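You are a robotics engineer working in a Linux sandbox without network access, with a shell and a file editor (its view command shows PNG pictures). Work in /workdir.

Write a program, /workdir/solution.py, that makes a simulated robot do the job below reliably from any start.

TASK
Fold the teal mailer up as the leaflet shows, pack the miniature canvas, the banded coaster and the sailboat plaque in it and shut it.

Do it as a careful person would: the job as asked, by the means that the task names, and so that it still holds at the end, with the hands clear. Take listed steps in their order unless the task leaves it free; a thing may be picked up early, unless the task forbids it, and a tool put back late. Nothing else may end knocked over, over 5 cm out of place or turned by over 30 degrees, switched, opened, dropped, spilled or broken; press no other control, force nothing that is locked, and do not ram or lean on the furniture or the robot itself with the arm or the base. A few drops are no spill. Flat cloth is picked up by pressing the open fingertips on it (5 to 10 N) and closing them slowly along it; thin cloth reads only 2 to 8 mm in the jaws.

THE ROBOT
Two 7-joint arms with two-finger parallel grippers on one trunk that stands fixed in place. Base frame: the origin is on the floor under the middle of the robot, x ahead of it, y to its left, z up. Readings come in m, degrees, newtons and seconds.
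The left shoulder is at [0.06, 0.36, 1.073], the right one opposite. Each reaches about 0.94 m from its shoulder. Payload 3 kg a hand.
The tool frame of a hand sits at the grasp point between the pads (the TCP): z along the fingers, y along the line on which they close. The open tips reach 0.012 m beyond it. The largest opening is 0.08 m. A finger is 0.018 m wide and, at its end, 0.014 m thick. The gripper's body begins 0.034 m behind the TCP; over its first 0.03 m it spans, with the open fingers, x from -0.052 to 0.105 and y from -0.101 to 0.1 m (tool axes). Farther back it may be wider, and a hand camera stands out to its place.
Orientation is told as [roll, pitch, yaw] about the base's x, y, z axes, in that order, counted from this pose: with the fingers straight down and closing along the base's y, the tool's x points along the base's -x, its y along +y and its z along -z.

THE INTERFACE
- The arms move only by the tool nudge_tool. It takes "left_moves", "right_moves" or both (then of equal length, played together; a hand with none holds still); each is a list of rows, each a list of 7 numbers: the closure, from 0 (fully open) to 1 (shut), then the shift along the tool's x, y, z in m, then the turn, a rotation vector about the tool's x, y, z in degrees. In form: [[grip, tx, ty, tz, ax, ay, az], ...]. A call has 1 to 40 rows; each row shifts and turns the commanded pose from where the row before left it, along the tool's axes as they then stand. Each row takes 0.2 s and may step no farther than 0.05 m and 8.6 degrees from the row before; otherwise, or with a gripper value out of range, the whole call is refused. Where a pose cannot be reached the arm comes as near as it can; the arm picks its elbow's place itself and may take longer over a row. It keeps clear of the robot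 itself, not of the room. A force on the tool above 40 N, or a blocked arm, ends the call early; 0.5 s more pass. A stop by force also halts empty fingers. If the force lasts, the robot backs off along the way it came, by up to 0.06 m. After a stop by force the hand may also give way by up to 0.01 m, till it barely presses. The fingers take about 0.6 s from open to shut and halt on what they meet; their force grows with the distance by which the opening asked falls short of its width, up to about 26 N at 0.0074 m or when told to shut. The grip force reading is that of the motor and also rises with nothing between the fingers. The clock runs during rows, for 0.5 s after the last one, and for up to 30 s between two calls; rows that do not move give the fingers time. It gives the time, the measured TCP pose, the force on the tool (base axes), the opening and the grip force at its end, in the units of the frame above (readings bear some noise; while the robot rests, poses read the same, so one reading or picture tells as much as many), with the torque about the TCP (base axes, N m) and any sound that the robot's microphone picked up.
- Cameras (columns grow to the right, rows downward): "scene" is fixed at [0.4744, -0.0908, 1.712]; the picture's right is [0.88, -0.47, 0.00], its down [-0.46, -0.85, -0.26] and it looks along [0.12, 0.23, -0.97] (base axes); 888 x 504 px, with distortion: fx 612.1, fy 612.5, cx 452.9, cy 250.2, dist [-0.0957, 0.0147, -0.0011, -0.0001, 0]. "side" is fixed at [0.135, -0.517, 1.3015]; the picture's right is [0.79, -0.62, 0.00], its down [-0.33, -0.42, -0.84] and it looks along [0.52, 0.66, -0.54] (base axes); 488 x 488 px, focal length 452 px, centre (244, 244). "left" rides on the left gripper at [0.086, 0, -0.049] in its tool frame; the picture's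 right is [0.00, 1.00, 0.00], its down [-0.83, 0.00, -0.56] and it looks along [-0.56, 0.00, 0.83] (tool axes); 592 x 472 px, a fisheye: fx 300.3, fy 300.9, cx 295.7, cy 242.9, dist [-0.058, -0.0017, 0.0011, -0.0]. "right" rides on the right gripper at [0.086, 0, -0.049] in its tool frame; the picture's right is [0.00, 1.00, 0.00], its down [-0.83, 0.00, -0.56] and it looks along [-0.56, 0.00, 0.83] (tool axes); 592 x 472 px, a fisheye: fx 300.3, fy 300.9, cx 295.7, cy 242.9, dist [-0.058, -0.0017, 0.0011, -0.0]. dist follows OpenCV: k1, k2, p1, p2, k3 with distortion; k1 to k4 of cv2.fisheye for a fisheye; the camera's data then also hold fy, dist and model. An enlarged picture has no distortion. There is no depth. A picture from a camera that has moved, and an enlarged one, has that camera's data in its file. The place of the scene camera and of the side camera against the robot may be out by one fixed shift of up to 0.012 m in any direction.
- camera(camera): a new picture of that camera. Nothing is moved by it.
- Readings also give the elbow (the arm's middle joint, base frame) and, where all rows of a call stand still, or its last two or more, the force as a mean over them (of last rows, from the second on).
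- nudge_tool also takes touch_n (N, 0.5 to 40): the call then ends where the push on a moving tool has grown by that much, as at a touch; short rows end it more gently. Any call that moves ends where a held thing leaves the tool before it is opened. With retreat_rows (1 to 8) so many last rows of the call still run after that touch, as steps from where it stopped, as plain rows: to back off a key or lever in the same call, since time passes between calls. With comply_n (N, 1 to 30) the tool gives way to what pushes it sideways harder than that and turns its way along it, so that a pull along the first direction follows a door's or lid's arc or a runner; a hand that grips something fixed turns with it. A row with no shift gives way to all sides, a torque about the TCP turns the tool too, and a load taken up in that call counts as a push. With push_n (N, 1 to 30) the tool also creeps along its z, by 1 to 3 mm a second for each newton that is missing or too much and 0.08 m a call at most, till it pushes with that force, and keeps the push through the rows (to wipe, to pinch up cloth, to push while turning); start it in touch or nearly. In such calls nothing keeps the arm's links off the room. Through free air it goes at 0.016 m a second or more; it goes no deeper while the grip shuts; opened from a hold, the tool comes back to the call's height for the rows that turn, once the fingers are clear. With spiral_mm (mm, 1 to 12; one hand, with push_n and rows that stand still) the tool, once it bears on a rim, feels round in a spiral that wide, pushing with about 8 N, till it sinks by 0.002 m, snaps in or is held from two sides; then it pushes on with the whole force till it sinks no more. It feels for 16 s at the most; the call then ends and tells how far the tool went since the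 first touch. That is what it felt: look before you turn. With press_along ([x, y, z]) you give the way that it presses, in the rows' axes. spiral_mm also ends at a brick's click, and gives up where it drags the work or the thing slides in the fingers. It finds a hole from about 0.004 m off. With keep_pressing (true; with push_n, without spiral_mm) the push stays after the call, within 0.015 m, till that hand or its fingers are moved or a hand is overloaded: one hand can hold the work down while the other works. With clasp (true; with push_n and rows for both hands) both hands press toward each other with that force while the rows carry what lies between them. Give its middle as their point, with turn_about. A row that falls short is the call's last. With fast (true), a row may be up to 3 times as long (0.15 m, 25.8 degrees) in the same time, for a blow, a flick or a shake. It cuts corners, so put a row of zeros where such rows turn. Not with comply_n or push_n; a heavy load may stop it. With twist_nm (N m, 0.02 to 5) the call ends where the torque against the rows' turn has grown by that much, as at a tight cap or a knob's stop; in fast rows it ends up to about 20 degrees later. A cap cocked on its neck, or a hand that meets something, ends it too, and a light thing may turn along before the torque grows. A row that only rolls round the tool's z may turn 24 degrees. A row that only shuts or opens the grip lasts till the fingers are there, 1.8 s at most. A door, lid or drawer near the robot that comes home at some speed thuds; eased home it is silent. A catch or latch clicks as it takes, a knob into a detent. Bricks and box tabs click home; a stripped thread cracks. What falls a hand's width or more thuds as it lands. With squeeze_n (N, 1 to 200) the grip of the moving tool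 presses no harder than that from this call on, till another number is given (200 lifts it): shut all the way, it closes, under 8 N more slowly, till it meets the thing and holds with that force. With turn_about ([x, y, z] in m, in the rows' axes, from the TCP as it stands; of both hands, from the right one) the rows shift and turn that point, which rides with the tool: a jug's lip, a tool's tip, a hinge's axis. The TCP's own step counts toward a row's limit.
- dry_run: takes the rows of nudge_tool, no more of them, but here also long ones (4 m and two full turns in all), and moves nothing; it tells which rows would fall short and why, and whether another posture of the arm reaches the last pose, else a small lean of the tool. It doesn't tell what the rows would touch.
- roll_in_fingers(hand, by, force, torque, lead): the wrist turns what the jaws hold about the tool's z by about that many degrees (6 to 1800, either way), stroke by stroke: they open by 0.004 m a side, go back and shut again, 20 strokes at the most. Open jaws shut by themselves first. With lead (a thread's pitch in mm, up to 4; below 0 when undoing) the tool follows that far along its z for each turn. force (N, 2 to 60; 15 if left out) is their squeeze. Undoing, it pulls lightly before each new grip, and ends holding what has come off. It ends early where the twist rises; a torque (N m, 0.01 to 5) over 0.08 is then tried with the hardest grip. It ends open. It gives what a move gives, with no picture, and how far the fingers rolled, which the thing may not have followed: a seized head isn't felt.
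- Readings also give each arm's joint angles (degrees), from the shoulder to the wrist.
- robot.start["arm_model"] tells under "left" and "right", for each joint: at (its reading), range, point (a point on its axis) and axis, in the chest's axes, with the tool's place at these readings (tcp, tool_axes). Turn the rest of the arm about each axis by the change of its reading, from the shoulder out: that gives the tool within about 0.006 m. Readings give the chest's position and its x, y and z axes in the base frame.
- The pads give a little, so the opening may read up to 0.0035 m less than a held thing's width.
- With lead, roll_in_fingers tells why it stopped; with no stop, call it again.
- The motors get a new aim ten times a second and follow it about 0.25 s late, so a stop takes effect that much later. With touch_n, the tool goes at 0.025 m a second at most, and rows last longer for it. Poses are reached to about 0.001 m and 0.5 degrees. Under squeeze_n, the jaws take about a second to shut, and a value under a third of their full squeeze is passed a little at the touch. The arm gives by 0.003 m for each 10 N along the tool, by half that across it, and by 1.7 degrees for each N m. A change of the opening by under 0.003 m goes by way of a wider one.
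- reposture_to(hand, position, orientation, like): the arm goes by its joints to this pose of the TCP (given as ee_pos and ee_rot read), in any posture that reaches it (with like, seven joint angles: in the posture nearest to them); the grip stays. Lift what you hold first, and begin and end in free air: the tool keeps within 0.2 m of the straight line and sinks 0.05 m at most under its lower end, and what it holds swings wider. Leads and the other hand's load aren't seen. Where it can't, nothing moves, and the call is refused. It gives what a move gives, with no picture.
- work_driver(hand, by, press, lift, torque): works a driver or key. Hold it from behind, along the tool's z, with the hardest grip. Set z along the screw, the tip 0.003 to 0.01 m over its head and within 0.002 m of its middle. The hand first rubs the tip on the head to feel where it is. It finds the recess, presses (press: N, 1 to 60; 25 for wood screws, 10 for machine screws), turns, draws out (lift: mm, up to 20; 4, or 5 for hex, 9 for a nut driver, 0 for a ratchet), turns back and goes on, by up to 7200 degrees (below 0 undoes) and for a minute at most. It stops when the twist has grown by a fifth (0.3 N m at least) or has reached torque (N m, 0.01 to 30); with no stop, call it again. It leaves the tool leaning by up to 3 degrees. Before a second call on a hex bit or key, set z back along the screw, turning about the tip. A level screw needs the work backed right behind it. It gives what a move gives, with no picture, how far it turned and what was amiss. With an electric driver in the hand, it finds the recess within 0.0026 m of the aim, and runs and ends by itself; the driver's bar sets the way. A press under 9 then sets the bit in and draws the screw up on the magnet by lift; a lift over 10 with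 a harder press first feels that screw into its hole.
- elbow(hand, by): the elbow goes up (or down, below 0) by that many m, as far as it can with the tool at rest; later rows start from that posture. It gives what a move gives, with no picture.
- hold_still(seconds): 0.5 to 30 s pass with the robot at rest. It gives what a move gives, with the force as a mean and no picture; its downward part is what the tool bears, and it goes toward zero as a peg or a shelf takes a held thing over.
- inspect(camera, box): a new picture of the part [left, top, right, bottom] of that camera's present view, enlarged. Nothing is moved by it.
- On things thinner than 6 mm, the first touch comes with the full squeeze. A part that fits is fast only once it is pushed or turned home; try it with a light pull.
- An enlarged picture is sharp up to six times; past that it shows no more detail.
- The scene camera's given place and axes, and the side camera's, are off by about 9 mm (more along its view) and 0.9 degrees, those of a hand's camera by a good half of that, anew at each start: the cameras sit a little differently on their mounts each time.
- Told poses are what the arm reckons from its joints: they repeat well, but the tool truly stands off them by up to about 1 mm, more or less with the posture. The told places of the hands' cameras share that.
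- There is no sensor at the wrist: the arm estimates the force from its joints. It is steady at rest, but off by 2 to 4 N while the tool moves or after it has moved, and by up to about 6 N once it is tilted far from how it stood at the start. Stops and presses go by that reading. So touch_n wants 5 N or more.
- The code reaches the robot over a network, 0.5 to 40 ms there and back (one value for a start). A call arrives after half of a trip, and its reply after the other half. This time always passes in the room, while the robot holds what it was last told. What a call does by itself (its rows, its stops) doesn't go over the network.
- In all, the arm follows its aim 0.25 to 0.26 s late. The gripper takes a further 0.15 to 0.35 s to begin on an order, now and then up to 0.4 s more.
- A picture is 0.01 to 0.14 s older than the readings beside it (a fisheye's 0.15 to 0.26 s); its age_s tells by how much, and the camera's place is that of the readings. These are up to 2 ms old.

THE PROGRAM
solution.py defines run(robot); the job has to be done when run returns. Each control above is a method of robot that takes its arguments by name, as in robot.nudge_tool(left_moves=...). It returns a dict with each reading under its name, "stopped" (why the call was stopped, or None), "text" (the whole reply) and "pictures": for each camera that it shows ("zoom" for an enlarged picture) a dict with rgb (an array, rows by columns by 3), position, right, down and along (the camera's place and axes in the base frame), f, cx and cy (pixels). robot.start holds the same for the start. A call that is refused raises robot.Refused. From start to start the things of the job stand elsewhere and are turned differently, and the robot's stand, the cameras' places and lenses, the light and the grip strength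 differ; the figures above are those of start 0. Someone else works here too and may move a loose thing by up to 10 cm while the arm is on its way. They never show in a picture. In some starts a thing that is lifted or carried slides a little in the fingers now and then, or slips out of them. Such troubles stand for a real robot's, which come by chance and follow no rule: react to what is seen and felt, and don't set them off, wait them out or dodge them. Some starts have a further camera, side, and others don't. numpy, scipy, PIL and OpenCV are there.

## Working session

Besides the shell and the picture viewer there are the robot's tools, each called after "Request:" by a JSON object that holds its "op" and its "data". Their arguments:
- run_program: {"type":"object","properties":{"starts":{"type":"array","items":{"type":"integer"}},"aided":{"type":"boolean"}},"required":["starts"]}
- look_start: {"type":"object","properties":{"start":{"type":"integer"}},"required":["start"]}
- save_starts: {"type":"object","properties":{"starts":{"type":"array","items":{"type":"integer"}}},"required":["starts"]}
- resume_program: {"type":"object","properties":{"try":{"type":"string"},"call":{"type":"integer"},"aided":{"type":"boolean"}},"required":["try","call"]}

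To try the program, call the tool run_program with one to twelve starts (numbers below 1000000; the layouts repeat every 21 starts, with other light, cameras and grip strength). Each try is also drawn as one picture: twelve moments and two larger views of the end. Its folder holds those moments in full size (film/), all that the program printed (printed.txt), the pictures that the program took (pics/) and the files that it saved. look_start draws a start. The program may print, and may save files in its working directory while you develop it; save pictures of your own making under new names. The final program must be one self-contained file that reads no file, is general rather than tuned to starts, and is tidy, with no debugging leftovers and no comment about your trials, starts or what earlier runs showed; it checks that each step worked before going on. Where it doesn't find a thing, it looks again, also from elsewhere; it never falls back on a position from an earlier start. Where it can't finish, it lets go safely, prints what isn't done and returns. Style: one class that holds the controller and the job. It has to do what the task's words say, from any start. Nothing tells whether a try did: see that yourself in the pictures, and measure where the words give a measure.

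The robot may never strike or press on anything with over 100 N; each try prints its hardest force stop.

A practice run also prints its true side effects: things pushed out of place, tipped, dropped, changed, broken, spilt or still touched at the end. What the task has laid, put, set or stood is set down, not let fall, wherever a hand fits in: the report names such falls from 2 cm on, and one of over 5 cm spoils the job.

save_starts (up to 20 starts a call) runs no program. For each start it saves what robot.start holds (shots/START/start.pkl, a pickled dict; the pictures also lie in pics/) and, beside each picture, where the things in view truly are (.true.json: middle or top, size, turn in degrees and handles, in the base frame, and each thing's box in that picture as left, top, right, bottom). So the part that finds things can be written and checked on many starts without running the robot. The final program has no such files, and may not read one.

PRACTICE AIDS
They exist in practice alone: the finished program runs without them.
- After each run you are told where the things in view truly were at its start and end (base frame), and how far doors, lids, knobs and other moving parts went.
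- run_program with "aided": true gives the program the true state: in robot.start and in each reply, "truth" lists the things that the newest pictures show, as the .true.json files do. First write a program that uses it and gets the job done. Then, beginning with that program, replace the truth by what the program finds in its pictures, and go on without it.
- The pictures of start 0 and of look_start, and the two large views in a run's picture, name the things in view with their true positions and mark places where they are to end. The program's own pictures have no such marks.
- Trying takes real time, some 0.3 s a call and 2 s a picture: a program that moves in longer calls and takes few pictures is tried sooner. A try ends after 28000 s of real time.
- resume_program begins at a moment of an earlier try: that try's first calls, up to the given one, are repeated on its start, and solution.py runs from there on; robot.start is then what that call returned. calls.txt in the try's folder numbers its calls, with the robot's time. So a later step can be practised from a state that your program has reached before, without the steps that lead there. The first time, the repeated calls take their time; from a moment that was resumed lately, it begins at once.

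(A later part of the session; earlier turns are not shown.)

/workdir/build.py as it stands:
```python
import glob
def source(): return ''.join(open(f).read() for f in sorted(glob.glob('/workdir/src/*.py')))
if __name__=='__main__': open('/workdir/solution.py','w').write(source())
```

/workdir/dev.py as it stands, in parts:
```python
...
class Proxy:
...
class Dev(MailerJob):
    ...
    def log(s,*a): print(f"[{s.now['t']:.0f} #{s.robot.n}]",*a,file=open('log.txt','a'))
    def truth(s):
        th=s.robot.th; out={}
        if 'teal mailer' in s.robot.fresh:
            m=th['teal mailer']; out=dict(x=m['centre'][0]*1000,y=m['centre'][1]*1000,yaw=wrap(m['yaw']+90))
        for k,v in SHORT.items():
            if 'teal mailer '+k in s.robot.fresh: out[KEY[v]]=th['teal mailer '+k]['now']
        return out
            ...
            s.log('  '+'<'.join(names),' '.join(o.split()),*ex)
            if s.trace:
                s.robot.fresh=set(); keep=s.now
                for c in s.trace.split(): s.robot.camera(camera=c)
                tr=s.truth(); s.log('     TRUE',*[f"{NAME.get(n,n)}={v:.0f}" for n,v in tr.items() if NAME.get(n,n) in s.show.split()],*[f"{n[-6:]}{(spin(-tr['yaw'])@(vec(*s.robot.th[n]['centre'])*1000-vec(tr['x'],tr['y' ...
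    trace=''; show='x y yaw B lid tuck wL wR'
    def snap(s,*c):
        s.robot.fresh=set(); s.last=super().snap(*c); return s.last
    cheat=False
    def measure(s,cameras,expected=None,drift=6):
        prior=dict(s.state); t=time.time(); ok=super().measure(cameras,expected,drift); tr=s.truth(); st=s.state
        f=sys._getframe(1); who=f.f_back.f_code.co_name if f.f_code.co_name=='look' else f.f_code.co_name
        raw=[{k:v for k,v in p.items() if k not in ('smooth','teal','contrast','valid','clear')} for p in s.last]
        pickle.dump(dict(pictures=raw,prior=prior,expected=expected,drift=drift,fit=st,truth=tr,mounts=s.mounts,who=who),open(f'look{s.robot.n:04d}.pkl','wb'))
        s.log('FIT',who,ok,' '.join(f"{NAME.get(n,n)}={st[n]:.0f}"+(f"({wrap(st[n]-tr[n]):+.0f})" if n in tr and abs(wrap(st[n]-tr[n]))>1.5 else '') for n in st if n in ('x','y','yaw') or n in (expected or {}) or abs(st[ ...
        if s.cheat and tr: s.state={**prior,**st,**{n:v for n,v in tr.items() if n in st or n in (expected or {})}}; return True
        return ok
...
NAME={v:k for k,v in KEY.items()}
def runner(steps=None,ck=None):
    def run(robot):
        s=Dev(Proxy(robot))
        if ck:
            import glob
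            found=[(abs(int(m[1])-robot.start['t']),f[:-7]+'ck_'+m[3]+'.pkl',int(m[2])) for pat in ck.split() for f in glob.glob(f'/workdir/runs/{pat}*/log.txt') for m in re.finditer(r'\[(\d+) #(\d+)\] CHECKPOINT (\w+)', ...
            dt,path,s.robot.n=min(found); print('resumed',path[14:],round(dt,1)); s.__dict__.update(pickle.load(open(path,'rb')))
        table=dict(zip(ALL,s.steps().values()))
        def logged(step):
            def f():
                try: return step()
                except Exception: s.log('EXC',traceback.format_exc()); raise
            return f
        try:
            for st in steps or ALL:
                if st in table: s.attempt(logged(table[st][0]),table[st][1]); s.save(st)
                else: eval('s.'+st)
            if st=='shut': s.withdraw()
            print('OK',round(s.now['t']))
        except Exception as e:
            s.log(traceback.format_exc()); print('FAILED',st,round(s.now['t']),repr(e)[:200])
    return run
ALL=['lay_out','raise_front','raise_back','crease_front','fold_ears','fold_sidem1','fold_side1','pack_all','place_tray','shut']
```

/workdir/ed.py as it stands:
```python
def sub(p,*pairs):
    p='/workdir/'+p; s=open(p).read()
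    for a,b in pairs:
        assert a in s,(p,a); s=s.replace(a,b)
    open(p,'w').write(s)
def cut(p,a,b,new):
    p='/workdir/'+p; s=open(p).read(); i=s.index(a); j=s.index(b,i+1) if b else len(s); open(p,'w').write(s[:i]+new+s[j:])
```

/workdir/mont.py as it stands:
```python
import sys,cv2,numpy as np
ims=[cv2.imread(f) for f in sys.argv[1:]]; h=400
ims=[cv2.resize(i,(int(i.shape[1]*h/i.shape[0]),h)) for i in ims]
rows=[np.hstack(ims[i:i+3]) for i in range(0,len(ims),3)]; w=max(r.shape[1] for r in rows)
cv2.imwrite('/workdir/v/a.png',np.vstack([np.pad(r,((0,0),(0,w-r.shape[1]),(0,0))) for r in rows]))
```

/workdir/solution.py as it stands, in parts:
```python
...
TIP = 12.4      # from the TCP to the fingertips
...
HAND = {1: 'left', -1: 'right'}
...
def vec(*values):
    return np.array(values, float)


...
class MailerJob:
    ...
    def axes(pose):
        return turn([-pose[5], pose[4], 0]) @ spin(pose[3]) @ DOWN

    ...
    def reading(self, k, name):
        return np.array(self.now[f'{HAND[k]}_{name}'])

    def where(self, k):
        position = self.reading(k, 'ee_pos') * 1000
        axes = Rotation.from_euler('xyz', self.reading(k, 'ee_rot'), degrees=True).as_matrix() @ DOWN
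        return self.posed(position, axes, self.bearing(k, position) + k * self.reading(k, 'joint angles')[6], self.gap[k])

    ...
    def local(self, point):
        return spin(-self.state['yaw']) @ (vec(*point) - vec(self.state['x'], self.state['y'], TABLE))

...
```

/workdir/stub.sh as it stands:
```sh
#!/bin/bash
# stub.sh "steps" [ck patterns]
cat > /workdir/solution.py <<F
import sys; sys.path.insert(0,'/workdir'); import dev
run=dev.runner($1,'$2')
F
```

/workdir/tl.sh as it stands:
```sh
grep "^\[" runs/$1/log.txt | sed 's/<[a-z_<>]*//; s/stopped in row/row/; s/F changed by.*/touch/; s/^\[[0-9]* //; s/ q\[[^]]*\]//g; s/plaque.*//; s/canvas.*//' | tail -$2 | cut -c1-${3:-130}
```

```bash
cd /workdir; ls runs/126_start103; sed -n '60,64p' runs/126_start103/calls.txt | cut -c1-300; cat src/h_walls.py | sed -n '33,140p'
```

```text
calls.txt
film
film.png
pics
printed.txt
solution.py
60 92.9 s hold_still
61 94.9 s nudge_tool
62 96.4 s nudge_tool
63 97.4 s hold_still
64 97.4 s camera
        self.move({k: way}, 70, 20)

    def hold_down(self, k, force):
        """Presses on side k's inner wall, which lies flat."""
        pose = self.pose((0, 178 * k, CARD), -90 * k, (0, 15 * k), 80, (9, 0, TIP))
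        self.move({k: self.raised(pose, 60)})
        self.press(k, pose, force)

    def raise_front(self):
        """Hooks the overhanging front wall with a pad and overfolds it, while the other hand holds the blank."""
        def edge(angle, out=0, up=0):
            x, z = vec(-54.5 - out + 3.5 * max(0, 1 - angle / 70), up - 6.5) + 58 * unit(180 - angle) + 1.5 * unit(270 - angle)
            return self.pose((x, 45 * k, z), -90 * k, (-14, k * angle / 20), 80, (0, -40 * k, TIP))

        def push(angle):
            return self.wall_push(angle, 45, (-14, 5), 80, 48)

        k = self.lead
        hold = self.pose((94, -68 * k, CARD), 90 * k, (0, -22 * k), 80, (9, 0, TIP))
        self.move({-k: self.raised(hold, 110), k: self.viewpoint(k)})
        self.move({-k: self.raised(hold, 40)})
        self.press(-k, hold, 19)
        self.look([k], {'front': (self.state.get('front', 0),)})
        for _ in range(3):
            start = self.state['front'] if self.state['front'] > 8 else 0
            self.move({k: [edge(start, 15, 80), edge(start, 15, 12)]})
            self.move({k: edge(start, 13)}, 30)
            self.move({k: edge(start)}, 20)
            way = [self.where(k) + edge(start + 10) - edge(start)] + [edge(a) for a in np.arange(start + 20, 101, 10)]
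            self.move({k: way + [push(a) for a in (115, 130, 140, 146)]}, 60)
            self.wait(5)
            self.move({k: [push(a) for a in (120, 100, 80, 60)] + [self.raised(push(60), 50)]}, 120)
            self.look([k], {'front': (80, 50, 25, 0)})
            if self.state['front'] > 65:
                return
        raise RuntimeError('the front wall did not stay up')

    def swing_floor(self, k):
        """Pins the lid to the table and swings the floor over it, which creases the back wall."""
        def swung(angle, lean, radius):
            x, z = vec(113.1, 0) + radius * unit(180 - angle)
            return self.wall_grip(k, lean) + vec(*(spin(self.state['yaw']) @ (x, 0, z)), 0, 0, 0, 0)

        self.slide_by_wall(k, self.pinned)
        pin = self.pose((196, -98 * k, CARD), 175 * k, (8, -12 * k), 0, (9, 14 * k, TIP))
        self.move({-k: [self.pose((170, -130 * k, 100), 135 * k, (5, -15 * k)), self.raised(pin, 50)]})
        self.press(-k, pin, 16)
        with contextlib.suppress(Blocked):
            self.move({k: [swung(a, max(0, 0.15 * (a - 70)), 114) for a in range(10, 141, 10)]}, 80)
        self.wait(5)
        self.move({k: [swung(a, 0.15 * (a - 70), 114) for a in range(130, 89, -10)]}, 100)
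        self.move({-k: [self.raised(self.where(-k), 10), self.pose((215, -140 * k, 70), 175 * k, (8, -12 * k)),
                        self.pose((190, -290 * k, 200), 130 * k, (0, -10 * k))]})
        self.move({k: [swung(a, -a * (90 - a) / 90, 115) for a in range(80, -1, -10)]}, 80)

    def raise_back(self):
        k = self.lead
        self.take_wall(k)
        self.lift(-k, 90)
        if self.state.get('back', 0) < 40:
            self.swing_floor(k)
        self.rest(-k)
        self.slide_by_wall(k, self.bench)
        self.look([-k], {'front': (90,), 'back': (67, 45, 0), 'lid': (0, 20)})
        if self.state['back'] < 40:
            raise RuntimeError('the back wall did not stay up')

    def crease_front(self):
        """Presses the front wall, which was bent back as a handle, down once more."""
        def push(angle, radius=48):
            return self.wall_push(angle, -22, (-22, 8), 50, radius)

        k = self.lead
        if not self.holds_card(k):
            self.take_wall(k)
        self.hold_down(-k, 21)
        self.move({k: [self.wall_grip(k, -22), self.wall_grip(k, -22, 50)]})
        self.move({k: [self.raised(push(25, 52), 8), push(40, 52)]})
        self.move({k: [push(a, 54 - 0.06 * a) for a in (60, 75, 90, 105, 120, 132, 142)]}, 100)
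        inward = self.axes(self.where(k)).T @ spin(self.state['yaw']) @ (0.5, 0, -0.87)
        self.stay(k, 5, push_n=10, press_along=inward.tolist())
        self.move({k: [push(a) for a in (130, 110, 90, 70)] + [self.raised(push(70), 60)]}, 120)
        self.lift(-k, 80)
        self.look([k, -k], {'front': (83, 55)})
        if self.state['front'] < 68:
            raise RuntimeError('the front wall did not stay up')

    def ear_axes(self, wall, k, angle):
        """An ear's corner at the floor, and the ways up its crease, along it and out of its outer face."""
        end, (cos, sin) = 1 if wall == 'back' else -1, unit(self.state[wall])
        inward, side = vec(-end * sin, 0, cos), vec(0, k, 0)
        along, out = np.array([unit(angle), unit(angle - 90)]) @ [side, inward]
        return vec(56.5 * end, 90 * k, 1.5), vec(end * cos, 0, sin), along, out

    def push_back_ear(self, k):
        """One finger pushes the ear round from behind, past the lid's wing."""
        def push(angle, yaw, x, y, away=0, lifted=0):
            corner, up, along, out = self.ear_axes('back', k, angle)
            bulk = abs(self.axes(vec(0, 0, 0, yaw * k, x, y * k)).T @ out) @ (9, 7, 4)
            return self.pose(corner + 37 * up + (42 - 0.06 * angle) * along + (1.5 + away + bulk) * out,
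                             yaw * k, (x, y * k), 60, (0, 37 * k, TIP - 4 + lifted))

        way = ((0, -72, -7, 30), (25, -65, -7, 32), (50, -50, -10, 32), (75, -42, -8, 28), (100, -30, -10, 22),
               (118, -24, -12, 18), (134, -20, -14, 14))
        self.move({k: [push(*way[0], 10, lifted) for lifted in (70, 0)]})
        self.move({k: [push(*step) for step in way]}, 60)
        self.wait(3)
        self.move({k: [push(*step) for step in way[5:2:-1]] + [push(*way[3], 4, 60)]}, 100)
```

```bash
cd /workdir; python3 - <<'E'
from ed import sub
sub('dev.py',("                except Exception: s.log('EXC',traceback.format_exc()); raise","                except Exception as e:\n                    s.log('EXC',traceback.format_exc())\n                    if Dev.strict: raise KeyError(str(e)[:100])\n                    raise"),("    cheat=False","    cheat=False; strict=False"))
E
./stub.sh "dev.ALL" ""; echo "dev.Dev.strict=True" >> solution.py; python3 mont.py runs/126_start103/film.png; python3 -c "
import cv2; print(cv2.imread('runs/126_start103/film.png').shape)"; ls runs/126_start103/pics | grep png | tail -22 | tr '\n' ' '; ls runs/126_start103/film
```

```text
(1000, 1280, 3)
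004_scene.png 007_left.png 008_right.png 012_left.png 015_left.png 020_right.png 024_right.png 028_scene.png 040_left.png 041_scene.png 053_left.png 054_scene.png 064_right.png 065_scene.png 076_right.png 077_scene.png 111_left.png 112_right.png 113_scene.png 128_left.png 129_right.png 130_scene.png 00_0s.png
01_15s.png
02_28s.png
03_51s.png
04_66s.png
05_79s.png
06_93s.png
07_108s.png
08_135s.png
09_155s.png
10_185s.png
11_210s.png
```

Request:
{"op": "run_program", "data": {"starts": [102,108,103,106], "aided": true}}

```text
start 102: the program ran to its end; ended at 47 s after 40 calls; force stops 0; side effects: none; picture: runs/127_start102/film.png
truly, at the start (base frame, m): teal mailer middle [0.602, 0.091, 0.741], turned -128.0 degrees; miniature canvas middle [0.639, -0.168, 0.748], turned -139.0 degrees; teal mailer inside top [0.605, 0.088, 0.743], turned -128.0 degrees; banded coaster middle [0.552, -0.208, 0.748], turned -58.0 degrees; sailboat plaque middle [0.426, 0.029, 0.749], turned -66.0 degrees; teal mailer left front ear middle [0.607, 0.233, 0.741], turned to -0.0 degrees (shut 90.0, open 0.0); teal mailer left outer wall middle [0.678, 0.187, 0.741], turned to -0.0 degrees (shut 90.0, open 0.0); teal mailer left wall top middle [0.698, 0.212, 0.741], turned to 0.0 degrees (shut 90.0, open 0.0); teal mailer front wall middle [0.535, 0.143, 0.741], turned to 0.0 degrees (shut 90.0, open 0.0); teal mailer left inner wall middle [0.718, 0.237, 0.741], turned to 0.0 degrees (shut 90.0, open 0.0); teal mailer left back ear middle [0.739, 0.129, 0.741], turned to 0.0 degrees (shut 90.0, open 0.0); teal mailer back wall middle [0.67, 0.038, 0.741], turned to -0.0 degrees (shut 90.0, open 0.0); teal mailer right lid wing middle [0.672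, -0.096, 0.741], turned to 0.0 degrees (shut 90.0, open 0.0); teal mailer right front ear middle [0.465, 0.052, 0.741], turned to -0.0 degrees (shut 90.0, open 0.0); teal mailer right back ear middle [0.598, -0.052, 0.741], turned to 0.0 degrees (shut 90.0, open 0.0); teal mailer right outer wall middle [0.527, -0.006, 0.741], turned to -0.0 degrees (shut 90.0, open 0.0)
truly, at the end (base frame, m): teal mailer middle [0.602, 0.091, 0.741], turned -128.0 degrees; miniature canvas middle [0.639, -0.168, 0.748], turned -139.0 degrees; teal mailer inside top [0.605, 0.088, 0.743], turned -128.0 degrees; banded coaster middle [0.552, -0.208, 0.748], turned -58.0 degrees; sailboat plaque middle [0.426, 0.029, 0.749], turned -66.0 degrees; teal mailer front wall middle [0.535, 0.143, 0.741], turned to 0.0 degrees (shut 90.0, open 0.0); teal mailer right front ear middle [0.465, 0.052, 0.741], turned to -0.0 degrees (shut 90.0, open 0.0); teal mailer left front ear middle [0.607, 0.233, 0.741], turned to -0.0 degrees (shut 90.0, open 0.0); top knob middle [0.837, 0.384, 0.76], turned -135.0 degrees; teal mailer right outer wall middle [0.527, -0.006, 0.741], turned to -0.0 degrees (shut 90.0, open 0.0); spacer tube middle [0.89, 0.437, 0.787], turned -135.0 degrees; teal mailer right wall top middle [0.507, -0.031, 0.741], turned to 0.0 degrees (shut 90.0, open 0.0); teal mailer left inner wall middle [0.718, 0.237, 0.741], turned to 0.0 degrees (shut 90.0, open 0.0); teal mailer left outer wall middle [0.678, 0.187, 0.741], turned to -0.0 degrees (shut 90.0, open 0.0); teal mailer left wall top middle [0.698, 0.212, 0.741], turned to 0.0 degrees (shut 90.0, open 0.0); teal mailer right inner wall middle [0.487, -0.056, 0.741], turned to 0.0 degrees (shut 90.0, open 0.0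)
truly, parts that move: teal mailer left front ear turns from 90 (shut) to 0 (open) degrees: -0 at the start, -0 to -0 on the way, -0 at the end; teal mailer left outer wall turns from 90 (shut) to 0 (open) degrees: -0 at the start, -0 to -0 on the way, -0 at the end; teal mailer left wall top turns from 90 (shut) to 0 (open) degrees: 0 at the start, 0 to 0 on the way, 0 at the end; teal mailer front wall turns from 90 (shut) to 0 (open) degrees: 0 at the start, 0 to 0 on the way, 0 at the end; teal mailer left inner wall turns from 90 (shut) to 0 (open) degrees: 0 at the start, 0 to 0 on the way, 0 at the end; teal mailer left back ear turns from 90 (shut) to 0 (open) degrees: 0 at the start, 0 to 0 on the way, 0 at the end; teal mailer back wall turns from 90 (shut) to 0 (open) degrees: -0 at the start, -0 to -0 on the way, -0 at the end; teal mailer right lid wing turns from 90 (shut) to 0 (open) degrees: 0 at the start, 0 to 0 on the way, 0 at the end
FAILED lay_out 46 KeyError('the plaque was not found')

start 108: the program ran to its end; ended at 771 s after 504 calls; force stops 0; side effects: none; picture: runs/127_start108/film.png
truly, at the start (base frame, m): teal mailer middle [0.465, 0.126, 0.741], turned 26.0 degrees; miniature canvas middle [0.7, -0.064, 0.748], turned 99.0 degrees; teal mailer inside top [0.464, 0.13, 0.743], turned 26.0 degrees; banded coaster middle [0.594, -0.056, 0.748], turned 111.0 degrees; sailboat plaque middle [0.509, -0.135, 0.749], turned -11.0 degrees; teal mailer right back ear middle [0.532, 0.252, 0.741], turned to 0.0 degrees (shut 90.0, open 0.0); teal mailer right lid wing middle [0.483, 0.324, 0.741], turned to 0.0 degrees (shut 90.0, open 0.0); teal mailer right outer wall middle [0.575, 0.18, 0.741],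 turned to -0.0 degrees (shut 90.0, open 0.0); teal mailer right wall top middle [0.605, 0.194, 0.741], turned to 0.0 degrees (shut 90.0, open 0.0); teal mailer back wall middle [0.428, 0.203, 0.741], turned to -0.0 degrees (shut 90.0, open 0.0); teal mailer right inner wall middle [0.633, 0.208, 0.741], turned to 0.0 degrees (shut 90.0, open 0.0); teal mailer lid middle [0.391, 0.278, 0.741], turned to -0.0 degrees (shut 90.0, open 0.0); teal mailer tuck flap middle [0.356, 0.35, 0.741], turned to -0.0 degrees (shut 90.0, open 0.0); teal mailer right front ear middle [0.606, 0.101, 0.741], turned to -0.0 degrees (shut 90.0, open 0.0); holed disc middle [0.585, 0.509, 0.75], turned -90.0 degrees; top knob middle [0.42, 0.514, 0.76], turned -90.0 degrees
truly, at the end (base frame, m): teal mailer middle [0.491, 0.083, 0.741], turned -94.0 degrees; teal mailer inside top [0.495, 0.082, 0.743], turned -94.0 degrees; banded coaster middle [0.513, 0.039, 0.751], turned 111.0 degrees; sailboat plaque middle [0.464, 0.056, 0.752], turned -95.0 degrees; holed disc middle [0.585, 0.509, 0.75], turned -90.0 degrees; spacer tube middle [0.42, 0.588, 0.787], turned -90.0 degrees; top knob middle [0.42, 0.514, 0.76], turned -90.0 degrees; cast iron foot middle [0.565, 0.662, 0.819], turned -90.0 degrees; brush carousel leaflet middle [0.848, 0.662, 0.873], turned -90.0 degrees; teal mailer left wall top middle [0.497, 0.173, 0.8], turned to 85.0 degrees (shut 90.0, open 0.0); ball ring middle [0.42, 0.662, 0.76], turned -90.0 degrees; peg board middle [0.42, 0.662, 0.753], turned -90.0 degrees; teal mailer left back ear middle [0.528, 0.171, 0.769], turned to 89.5 degrees (shut 90.0, open 0.0); teal mailer left outer wall middle [0.497, 0.176, 0.771], turned to 89.5 degrees (shut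 90.0, open 0.0); teal mailer left inner wall middle [0.497, 0.169, 0.772], turned to 94.2 degrees (shut 90.0, open 0.0); teal mailer left lid wing middle [0.498, 0.163, 0.776], turned to 93.8 degrees (shut 90.0, open 0.0)
truly, parts that move: teal mailer right back ear turns from 90 (shut) to 0 (open) degrees: 0 at the start, 0 to 130.6 on the way, 89.5 at the end; teal mailer right lid wing turns from 90 (shut) to 0 (open) degrees: 0 at the start, -6.2 to 172 on the way, 103.2 at the end; teal mailer right outer wall turns from 90 (shut) to 0 (open) degrees: -0 at the start, -1.4 to 90.5 on the way, 89.6 at the end; teal mailer right wall top turns from 90 (shut) to 0 (open) degrees: 0 at the start, -0.5 to 80.6 on the way, 79.6 at the end; teal mailer back wall turns from 90 (shut) to 0 (open) degrees: -0 at the start, -0 to 91.5 on the way, 90.5 at the end; teal mailer right inner wall turns from 90 (shut) to 0 (open) degrees: 0 at the start, 0 to 123.4 on the way, 99.6 at the end; teal mailer lid turns from 90 (shut) to 0 (open) degrees: -0 at the start, -0 to 91.9 on the way, 91.9 at the end; teal mailer tuck flap turns from 90 (shut) to 0 (open) degrees: -0 at the start, -0 to 115.3 on the way, 87.5 at the end
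OK 771

start 103: the program ran to its end; ended at 633 s after 423 calls; force stops 0; side effects: none; picture: runs/127_start103/film.png
truly, at the start (base frame, m): teal mailer middle [0.595, 0.129, 0.741], turned -115.0 degrees; miniature canvas middle [0.733, -0.147, 0.748], turned -53.0 degrees; teal mailer inside top [0.599, 0.127, 0.743], turned -115.0 degrees; banded coaster middle [0.636, -0.167, 0.748], turned -79.0 degrees; sailboat plaque middle [0.547, -0.138, 0.749], turned 7.0 degrees; teal mailer left outer wall middle [0.647, 0.24, 0.741], turned to -0.0 degrees (shut 90.0, open 0.0); teal mailer left front ear middle [0.568, 0.268, 0.741], turned to -0.0 degrees (shut 90.0, open 0.0); teal mailer left wall top middle [0.661, 0.269, 0.741], turned to 0.0 degrees (shut 90.0, open 0.0); teal mailer front wall middle [0.518, 0.164, 0.741], turned to 0.0 degrees (shut 90.0, open 0.0); teal mailer left back ear middle [0.72, 0.197, 0.741], turned to 0.0 degrees (shut 90.0, open 0.0); teal mailer back wall middle [0.673, 0.092, 0.741], turned to -0.0 degrees (shut 90.0, open 0.0); teal mailer left inner wall middle [0.674, 0.298, 0.741], turned to 0.0 degrees (shut 90.0, open 0.0); teal mailer right outer wall middle [0.544, 0.017, 0.741], turned to -0.0 degrees (shut 90.0, open 0.0); teal mailer left lid wing middle [0.793, 0.15, 0.741], turned to 0.0 degrees (shut 90.0, open 0.0); teal mailer right front ear middle [0.471, 0.06, 0.741], turned to -0.0 degrees (shut 90.0, open 0.0); teal mailer lid middle [0.749, 0.057, 0.741], turned to -0.0 degrees (shut 90.0, open 0.0)
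truly, at the end (base frame, m): teal mailer middle [0.569, 0.124, 0.741], turned -93.0 degrees; teal mailer inside top [0.573, 0.124, 0.743], turned -93.0 degrees; banded coaster middle [0.59, 0.079, 0.751], turned -85.0 degrees; sailboat plaque middle [0.541, 0.093, 0.752], turned -94.0 degrees; spacer tube middle [0.57, 0.538, 0.787], turned -90.0 degrees; top knob middle [0.57, 0.464, 0.76], turned -90.0 degrees; ball ring middle [0.57, 0.612, 0.76], turned -90.0 degrees; holed disc middle [0.735, 0.459, 0.75], turned -90.0 degrees; peg board middle [0.57, 0.612, 0.753], turned -90.0 degrees; cast iron foot middle [0.715, 0.612, 0.819], turned -90.0 degrees; teal mailer left wall top middle [0.574, 0.214, 0.8], turned to 83.3 degrees (shut 90.0, open 0.0); bearing washer middle [0.57, 0.686, 0.759], turned -90.0 degrees; teal mailer left outer wall middle [0.574, 0.218, 0.771], turned to 89.6 degrees (shut 90.0, open 0.0); teal mailer left back ear middle [0.605, 0.212, 0.769], turned to 89.5 degrees (shut 90.0, open 0.0); teal mailer left inner wall middle [0.574, 0.211, 0.772], turned to 95.9 degrees (shut 90.0, open 0.0); teal mailer left lid wing middle [0.574, 0.205, 0.776], turned to 92.1 degrees (shut 90.0, open 0.0)
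truly, parts that move: teal mailer left outer wall turns from 90 (shut) to 0 (open) degrees: -0 at the start, -3.4 to 90.4 on the way, 89.6 at the end; teal mailer left front ear turns from 90 (shut) to 0 (open) degrees: -0 at the start, -8.4 to 133.2 on the way, 89.5 at the end; teal mailer left wall top turns from 90 (shut) to 0 (open) degrees: 0 at the start, -1.6 to 93 on the way, 83.3 at the end; teal mailer front wall turns from 90 (shut) to 0 (open) degrees: 0 at the start, -36.1 to 140.4 on the way, 88.5 at the end; teal mailer left back ear turns from 90 (shut) to 0 (open) degrees: 0 at the start, -0.3 to 134 on the way, 89.5 at the end; teal mailer back wall turns from 90 (shut) to 0 (open) degrees: -0 at the start, -0 to 91.5 on the way, 91.2 at the end; teal mailer left inner wall turns from 90 (shut) to 0 (open) degrees: 0 at the start, -1.1 to 111.6 on the way, 95.9 at the end; teal mailer right outer wall turns from 90 (shut) to 0 (open) degrees: -0 at the start, -2 to 90.5 on the way, 89.6 at the end
OK 633

start 106: the program ran to its end; ended at 211 s after 125 calls; force stops 0; side effects: mailer left inner is still touched; picture: runs/127_start106/film.png
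truly, at the start (base frame, m): teal mailer middle [0.404, 0.127, 0.741], turned -103.0 degrees; miniature canvas middle [0.464, -0.141, 0.748], turned 70.0 degrees; teal mailer inside top [0.408, 0.126, 0.743], turned -103.0 degrees; banded coaster middle [0.562, -0.166, 0.748], turned -116.0 degrees; sailboat plaque middle [0.626, -0.084, 0.749], turned 150.0 degrees; teal mailer left outer wall middle [0.433, 0.246, 0.741], turned to -0.0 degrees (shut 90.0, open 0.0); teal mailer left wall top middle [0.44, 0.278, 0.741], turned to 0.0 degrees (shut 90.0, open 0.0); teal mailer left back ear middle [0.513, 0.219, 0.741], turned to 0.0 degrees (shut 90.0, open 0.0); teal mailer left inner wall middle [0.448, 0.308, 0.741], turned to 0.0 degrees (shut 90.0, open 0.0); teal mailer left front ear middle [0.349, 0.258, 0.741], turned to -0.0 degrees (shut 90.0, open 0.0); teal mailer left lid wing middle [0.594, 0.188, 0.741], turned to 0.0 degrees (shut 90.0, open 0.0); teal mailer back wall middle [0.488, 0.107, 0.741], turned to -0.0 degrees (shut 90.0, open 0.0); teal mailer front wall middle [0.321, 0.147, 0.741], turned to 0.0 degrees (shut 90.0, open 0.0); teal mailer lid middle [0.569, 0.087, 0.741], turned to -0.0 degrees (shut 90.0, open 0.0); top knob middle [0.37, 0.464, 0.76], turned -90.0 degrees; holed disc middle [0.535, 0.459, 0.75], turned -90.0 degrees
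truly, at the end (base frame, m): teal mailer middle [0.53, 0.15, 0.742], turned -90.0 degrees; miniature canvas middle [0.464, -0.141, 0.748], turned 70.0 degrees; teal mailer inside top [0.534, 0.151, 0.743], turned -90.0 degrees; banded coaster middle [0.562, -0.166, 0.748], turned -116.0 degrees; sailboat plaque middle [0.626, -0.084, 0.749], turned 150.0 degrees; teal mailer left inner wall middle [0.529, 0.337, 0.741], turned to 0.5 degrees (shut 90.0, open 0.0); teal mailer left wall top middle [0.529, 0.305, 0.741], turned to -0.5 degrees (shut 90.0, open 0.0); teal mailer left outer wall middle [0.529, 0.273, 0.741], turned to -0.0 degrees (shut 90.0, open 0.0); teal mailer left front ear middle [0.469, 0.265, 0.769], turned to -0.9 degrees (shut 90.0, open 0.0); teal mailer left back ear middle [0.599, 0.266, 0.766], turned to 0.1 degrees (shut 90.0, open 0.0); holed disc middle [0.535, 0.459, 0.75], turned -90.0 degrees; teal mailer left lid wing middle [0.638, 0.254, 0.843], turned to -0.0 degrees (shut 90.0, open 0.0); teal mailer front wall middle [0.469, 0.15, 0.77], turned to 82.0 degrees (shut 90.0, open 0.0); teal mailer back wall middle [0.6, 0.151, 0.767], turned to 61.6 degrees (shut 90.0, open 0.0); teal mailer right front ear middle [0.47, 0.035, 0.769], turned to -0.9 degrees (shut 90.0, open 0.0); teal mailer right lid wing middle [0.64, 0.048, 0.843], turned to 0.2 degrees (shut 90.0, open 0.0)
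truly, parts that move: teal mailer left outer wall turns from 90 (shut) to 0 (open) degrees: -0 at the start, -1.3 to 0.4 on the way, -0 at the end; teal mailer left wall top turns from 90 (shut) to 0 (open) degrees: 0 at the start, -0.6 to 0.4 on the way, -0.5 at the end; teal mailer left back ear turns from 90 (shut) to 0 (open) degrees: 0 at the start, -0.2 to 0.2 on the way, 0.1 at the end; teal mailer left inner wall turns from 90 (shut) to 0 (open) degrees: 0 at the start, 0 to 0.7 on the way, 0.5 at the end; teal mailer left front ear turns from 90 (shut) to 0 (open) degrees: -0 at the start, -13.7 to -0 on the way, -0.9 at the end; teal mailer left lid wing turns from 90 (shut) to 0 (open) degrees: 0 at the start, 0 to 0.1 on the way, -0 at the end; teal mailer back wall turns from 90 (shut) to 0 (open) degrees: -0 at the start, -0 to 87.2 on the way, 61.6 at the end; teal mailer front wall turns from 90 (shut) to 0 (open) degrees: 0 at the start, -36.6 to 143.1 on the way, 82 at the end
FAILED fold_ears 211 KeyError('a back ear did not stay folded')
```

```bash
cd /workdir; bash tl.sh 127_start106 44 150 | cut -c1-150 | grep -v "^#.*Traceback"; python3 mont.py runs/126_start103/film/0[678]* runs/126_start106/film/0[789]*; ls runs/126_start106/film | tr '\n' ' '; awk '{printf "%s:%s:%s ", $1,$2,substr($4,1,1)}' runs/126_start103/calls.txt | cut -d' ' -f64-92;  awk '{printf "%s:%s:%s ", $1,$2,substr($4,1,1)}' runs/126_start106/calls.txt | cut -d' ' -f64-100
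```

```text
#68]   swing_floor |L [189 290 192] F[ 0 -2 -1] op0.0
#69]   swing_floor |R [-58 -67 36] F[ 2 2 10] op3.0
#70]   rest |L [241 330 281] F[ 0 0 -1] op79.9
#71]   slide_by_wall |R [-59 -66 36] F[-2 0 11] op3.0
#72]   look |L [-30 180 190] F[ 0 0 -1] op79.9
#75] FIT raise_back True x=527 y=150 yaw=0 F=90 B=67 lid=2
#75] CHECKPOINT raise_back 75 {'x': 527, 'y': 150, 'yaw': 0, 'F': 91, 'B': 67, 'Ro': 1, 'Rt': 0, 'Ri': 0, 'eLF': 0, 'eRF': 0, 'eRB': 0, 'lid': 2, 'wL'
#76]   hold_down |L [ 0 169 65] F[ 0 0 -1] op79.9
#77]   press |L [ 0 169 10] F[ 0 -1 0] op79.9
#78]   press |L [ 0 169 5] F[1 0 0] op79.9 row 7 (left hand): touch
#79]   stay |L [ 0 169 5] F[-6 0 21] op79.9
#80]   crease_front |R [-69 -67 33] F[ 1 1 -1] op50.3
#81]   crease_front |R [-73 22 42] F[ 0 -1 -1] op50.7
#82]   crease_front |R [ 1 21 42] F[-3 -2 7] op50.7
#83]   stay |R [ 4 21 39] F[-4 -2 9] op50.3
#84]   crease_front |R [-52 21 111] F[ 2 0 -1] op50.3
#85]   lift |L [ 0 169 5] F[1 0 2] op79.5
#86]   lift |L [ 1 170 85] F[ 1 -1 -1] op79.9
#87]   look |R [ -31 -180 191] F[ 2 0 -1] op79.9 |L [-31 180 190] F[ 0 0 -1] op79.9
#92] FIT crease_front True x=528 y=150 yaw=0 F=82
#92] CHECKPOINT crease_front 92 {'x': 529, 'y': 150, 'yaw': 0, 'Lo': 0, 'Lt': 0, 'Li': 0, 'Ro': 0, 'Rt': 0, 'Ri': 0, 'eLF': -1, 'eLB': 0, 'eRF': -1, '
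#93]   hold_down |L [ 0 169 65] F[ 1 -1 1] op79.9
#94]   press |L [ 0 169 10] F[ 1 -1 1] op79.9
#95]   press |L [ 0 170 5] F[ 1 -1 1] op79.9 row 8 (left hand): touch
#96]   stay |L [ 0 170 5] F[-4 -2 16] op79.9
#97]   look |R [ -30 -180 190] F[ 1 1 -1] op79.9
#101] FIT fold_ears True x=528 y=151 yaw=1
#102]   push_back_ear |R [ 55 -118 25] F[1 0 1] op59.9
#103]   push_back_ear |R [ 29 -41 50] F[ 0 -1 0] op59.9
#105]   push_back_ear |R [ 11 -117 107] F[ 2 2 -1] op59.9
#106]   look |R [ -30 -178 191] F[ 2 1 -1] op79.9
#109] FIT fold_ear True x=528(-2) y=151 yaw=1 B=60(-3) eRB=43
#110]   push_back_ear |R [ 58 -120 22] F[2 0 1] op59.9
#111]   push_back_ear |R [ 34 -40 52] F[0 0 0] op59.9
#113]   push_back_ear |R [ 14 -117 108] F[ 2 0 -2] op59.9
#114]   look |R [ -30 -180 191] F[ 2 1 -2] op79.9
#117] FIT fold_ear True x=528(-2) y=151 yaw=1 B=59(-3) eRB=42
#118]   push_back_ear |R [ 59 -119 21] F[1 0 0] op59.9
#119]   push_back_ear |R [ 33 -40 52] F[ 0 -1 0] op59.9
#121]   push_back_ear |R [ 16 -117 109] F[ 2 2 -1] op59.9
#122]   look |R [ -30 -181 190] F[2 0 0] op79.9
#125] FIT fold_ear True x=528(-2) y=152(+2) yaw=1 B=59(-3) eRB=42
00_0s.png 01_16s.png 02_29s.png 03_53s.png 04_65s.png 05_78s.png 06_101s.png 07_121s.png 08_139s.png 09_162s.png 10_190s.png 11_213s.png 64:97.4:c 65:97.5:c 66:99.8:n 67:101.0:n 68:102.2:n 69:102.9:n 70:104.0:n 71:105.5:n 72:108.5:n 73:109.8:n 74:112.2:n 75:114.0:n 76:120.1:n 77:125.6:h 78:128.0:n 79:130.5:n 80:134.9:n 81:136.8:n 82:137.6:n 83:138.3:n 84:140.2:n 85:140.9:n 86:142.2:n 87:145.4:n 88:149.5:n 89:153.2:n 90:154.0:e 91:155.0:h 92:155.0:c
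64:100.7:n 65:106.9:n 66:112.4:h 67:114.8:n 68:117.3:n 69:121.4:n 70:124.6:n 71:128.1:n 72:129.9:n 73:131.0:h 74:131.0:c 75:131.1:c 76:133.3:n 77:135.0:n 78:137.3:n 79:139.1:n 80:140.9:n 81:142.2:n 82:143.7:n 83:144.4:n 84:146.1:n 85:148.1:n 86:148.8:n 87:150.3:n 88:153.2:n 89:157.1:n 90:160.4:n 91:161.4:h 92:161.4:c 93:161.5:c 94:161.6:c 95:165.6:n 96:167.1:n 97:167.8:n 98:168.6:n 99:170.5:n 100:171.3:n
```

View /workdir/v/a.png

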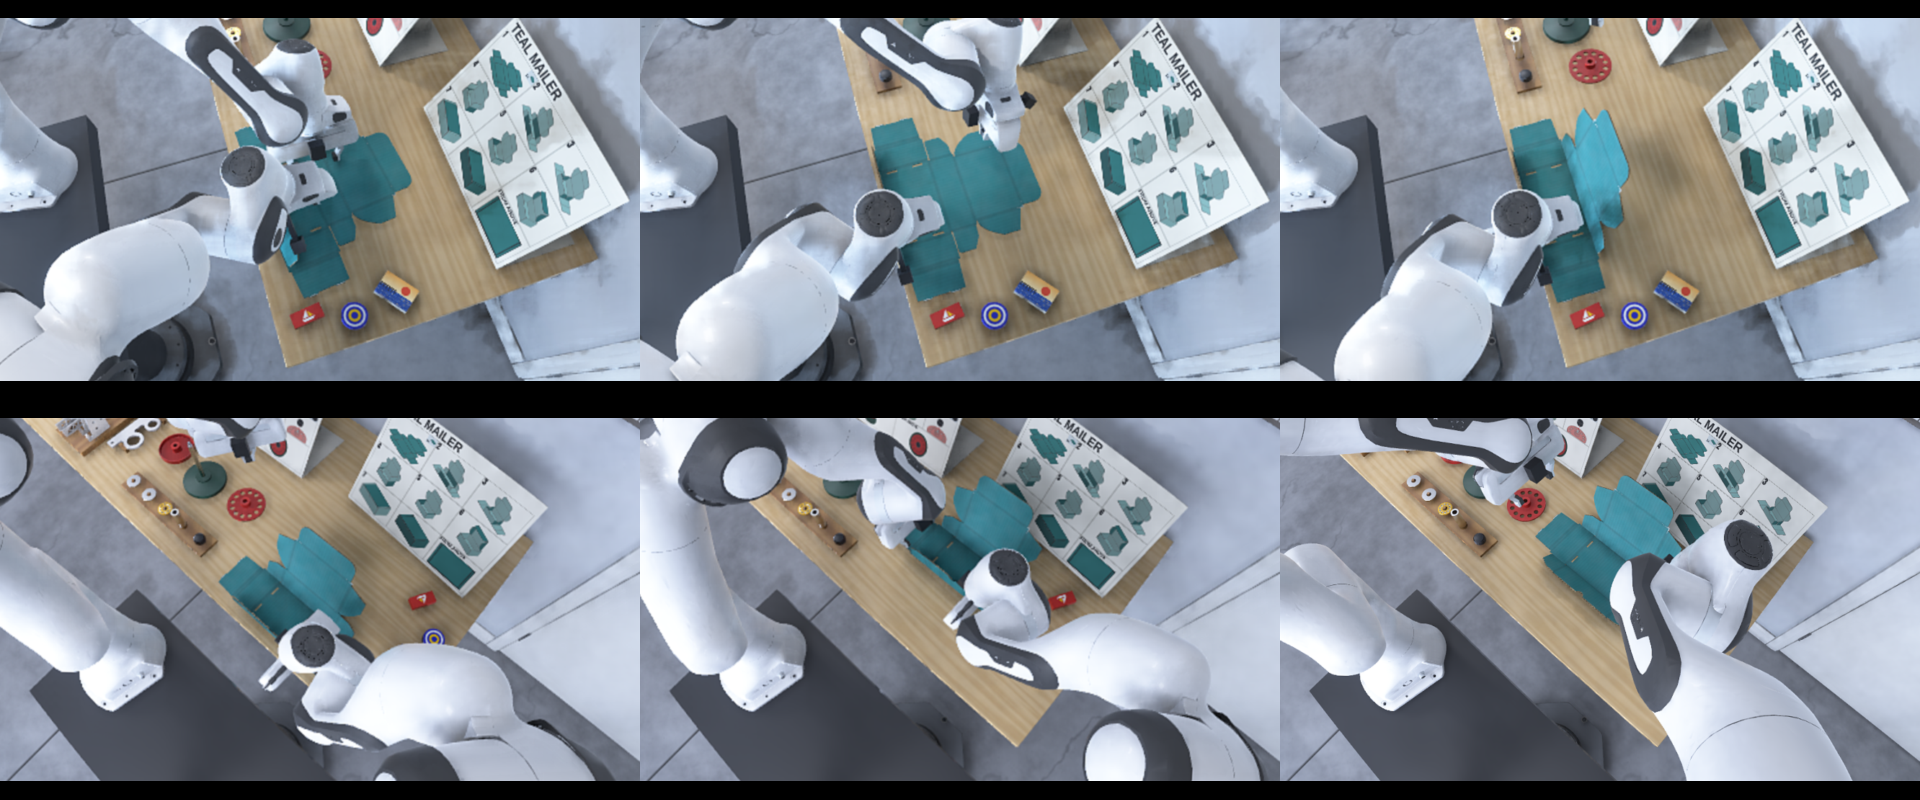

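```bash
cd /workdir; cat > probe.py <<'E'
import sys; sys.path.insert(0,'/workdir'); import dev
from dev import np,vec,spin,TIP,HAND,NAME
def run(robot):
    s=dev.Dev(dev.Proxy(robot)); st=robot.start
    out=[l[:200] for l in st['text'].split('\n') if 'stop' in l or 'reach' in l or 'sound' in l]
    for c in ('left','right','scene'): s.robot.camera(camera=c)
    tr=s.truth(); s.state.update(tr)
    out.append(' '.join(f"{NAME.get(n,n)}={v:.0f}" for n,v in tr.items()))
    for k in HAND:
        p=s.where(k); out.append(f"{HAND[k]} {s.local(p[:3]+s.axes(p)@vec(0,0,TIP)).round()} {p[3:6].round()} F{s.reading(k,'wrist_force').round()} op{s.reading(k,'opening')*1000:.1f} q{s.reading(k,'joint angles').round()}")
    print('\n'.join(out))
E
cp probe.py solution.py; sed -n 1,9p src/h_walls.py; for r in 102 108; do cat runs/126_start$r/printed.txt | head -2; awk '$4=="reposture_to"{printf "%s:%s ", $1,$2}' runs/126_start$r/calls.txt; echo; done
```

```text
    # ------------------------------------------------------------------ front wall, back wall and ears

    def wall_push(self, angle, y, lean, gap, radius):
        """The lead hand's near fingertip on the outside of the front wall, when that is folded by angle."""
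        k = self.lead
        x, z = vec(-56.5, 1.5) + radius * unit(180 - angle) + 1.5 * unit(270 - angle)
        return self.pose((x, y * k, z), -90 * k, (lean[0], lean[1] * k), gap, (0, -k * gap / 2, TIP))

Trying again: a pose was out of reach.
Trying again: the hand did not get over the coaster.
105:165.3 318:499.8 
Trying again: the mailer was lost from sight.
Trying again: stopped in row 11 (left hand): the force on the tool passed its limit at 40 N (the readings are from after the stop); the commanded pose is now the measured one.
159:277.5 210:351.4 463:731.7 499:795.5 
```

Request:
{"op": "resume_program", "data": {"try": "runs/126_start106", "call": 81, "aided": true}}

```text
start 106: the program ran to its end; ended at 142 s after 3 calls; force stops 1, the hardest at 40 N; side effects: mailer left inner is still touched; picture: runs/128_start106/film.png
truly, at the start (base frame, m): teal mailer middle [0.404, 0.127, 0.741], turned -103.0 degrees; miniature canvas middle [0.464, -0.141, 0.748], turned 70.0 degrees; teal mailer inside top [0.408, 0.126, 0.743], turned -103.0 degrees; banded coaster middle [0.562, -0.166, 0.748], turned -116.0 degrees; sailboat plaque middle [0.626, -0.084, 0.749], turned 150.0 degrees; teal mailer left outer wall middle [0.433, 0.246, 0.741], turned to -0.0 degrees (shut 90.0, open 0.0); teal mailer left wall top middle [0.44, 0.278, 0.741], turned to 0.0 degrees (shut 90.0, open 0.0); teal mailer left back ear middle [0.513, 0.219, 0.741], turned to 0.0 degrees (shut 90.0, open 0.0); teal mailer left inner wall middle [0.448, 0.308, 0.741], turned to 0.0 degrees (shut 90.0, open 0.0); teal mailer left front ear middle [0.349, 0.258, 0.741], turned to -0.0 degrees (shut 90.0, open 0.0); teal mailer left lid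 wing middle [0.594, 0.188, 0.741], turned to 0.0 degrees (shut 90.0, open 0.0); teal mailer back wall middle [0.488, 0.107, 0.741], turned to -0.0 degrees (shut 90.0, open 0.0); teal mailer front wall middle [0.321, 0.147, 0.741], turned to 0.0 degrees (shut 90.0, open 0.0); teal mailer lid middle [0.569, 0.087, 0.741], turned to -0.0 degrees (shut 90.0, open 0.0); top knob middle [0.37, 0.464, 0.76], turned -90.0 degrees; holed disc middle [0.535, 0.459, 0.75], turned -90.0 degrees
truly, at the end (base frame, m): teal mailer middle [0.529, 0.152, 0.741], turned -90.0 degrees; miniature canvas middle [0.464, -0.141, 0.748], turned 70.0 degrees; teal mailer inside top [0.533, 0.152, 0.743], turned -90.0 degrees; banded coaster middle [0.562, -0.166, 0.748], turned -116.0 degrees; sailboat plaque middle [0.626, -0.084, 0.749], turned 150.0 degrees; teal mailer left inner wall middle [0.53, 0.339, 0.741], turned to 0.4 degrees (shut 90.0, open 0.0); teal mailer left wall top middle [0.53, 0.307, 0.742], turned to -0.4 degrees (shut 90.0, open 0.0); teal mailer front wall middle [0.449, 0.152, 0.758], turned to 35.5 degrees (shut 90.0, open 0.0); teal mailer left outer wall middle [0.53, 0.275, 0.742], turned to 0.0 degrees (shut 90.0, open 0.0); teal mailer left back ear middle [0.597, 0.267, 0.767], turned to 0.1 degrees (shut 90.0, open 0.0); teal mailer left front ear middle [0.451, 0.267, 0.758], turned to -0.1 degrees (shut 90.0, open 0.0); teal mailer right front ear middle [0.45, 0.038, 0.758], turned to -0.1 degrees (shut 90.0, open 0.0); holed disc middle [0.535, 0.459, 0.75], turned -90.0 degrees; teal mailer left lid wing middle [0.631, 0.255, 0.846], turned to -0.0 degrees (shut 90.0, open 0.0); teal mailer back wall middle [0.598, 0.152, 0.768], turned to 65.9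 degrees (shut 90.0, open 0.0); teal mailer right outer wall middle [0.529, 0.03, 0.742], turned to 0.2 degrees (shut 90.0, open 0.0)
truly, parts that move: teal mailer left outer wall turns from 90 (shut) to 0 (open) degrees: -0 at the start, -1.4 to 0.3 on the way, 0 at the end; teal mailer left wall top turns from 90 (shut) to 0 (open) degrees: 0 at the start, -0.6 to 0.3 on the way, -0.4 at the end; teal mailer left back ear turns from 90 (shut) to 0 (open) degrees: 0 at the start, -0.2 to 0.2 on the way, 0.1 at the end; teal mailer left inner wall turns from 90 (shut) to 0 (open) degrees: 0 at the start, 0 to 0.7 on the way, 0.4 at the end; teal mailer left front ear turns from 90 (shut) to 0 (open) degrees: -0 at the start, -0.1 to -0 on the way, -0.1 at the end; teal mailer left lid wing turns from 90 (shut) to 0 (open) degrees: 0 at the start, 0 to 0.1 on the way, -0 at the end; teal mailer back wall turns from 90 (shut) to 0 (open) degrees: -0 at the start, -0 to 87.1 on the way, 65.9 at the end; teal mailer front wall turns from 90 (shut) to 0 (open) degrees: 0 at the start, -36.4 to 132.5 on the way, 35.5 at the end
stops so far: 1, the hardest at 40 N
stopped in row 4 (right hand): the force on the tool passed its limit at 40 N (the readings are from after the stop); the commanded pose is now the measured one
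x=529 y=152 yaw=0 F=36 B=66 Lo=0 Lt=-0 Li=0 Ro=0 eLF=-0 eLB=0 eRF=-0 wL=-0
left [ -1. 169.   5.] [-90.  -0.  15.] F[ 1. -1.  1.] op79.9 q[   6.   27.   -1.  137.   47.   21. -130.]
right [-78.   3.  37.] [ 91. -21.  -9.] F[ 2.  0. -1.] op49.6 q[ 37.  40.  14. 112. -68.  19.  19.]
```

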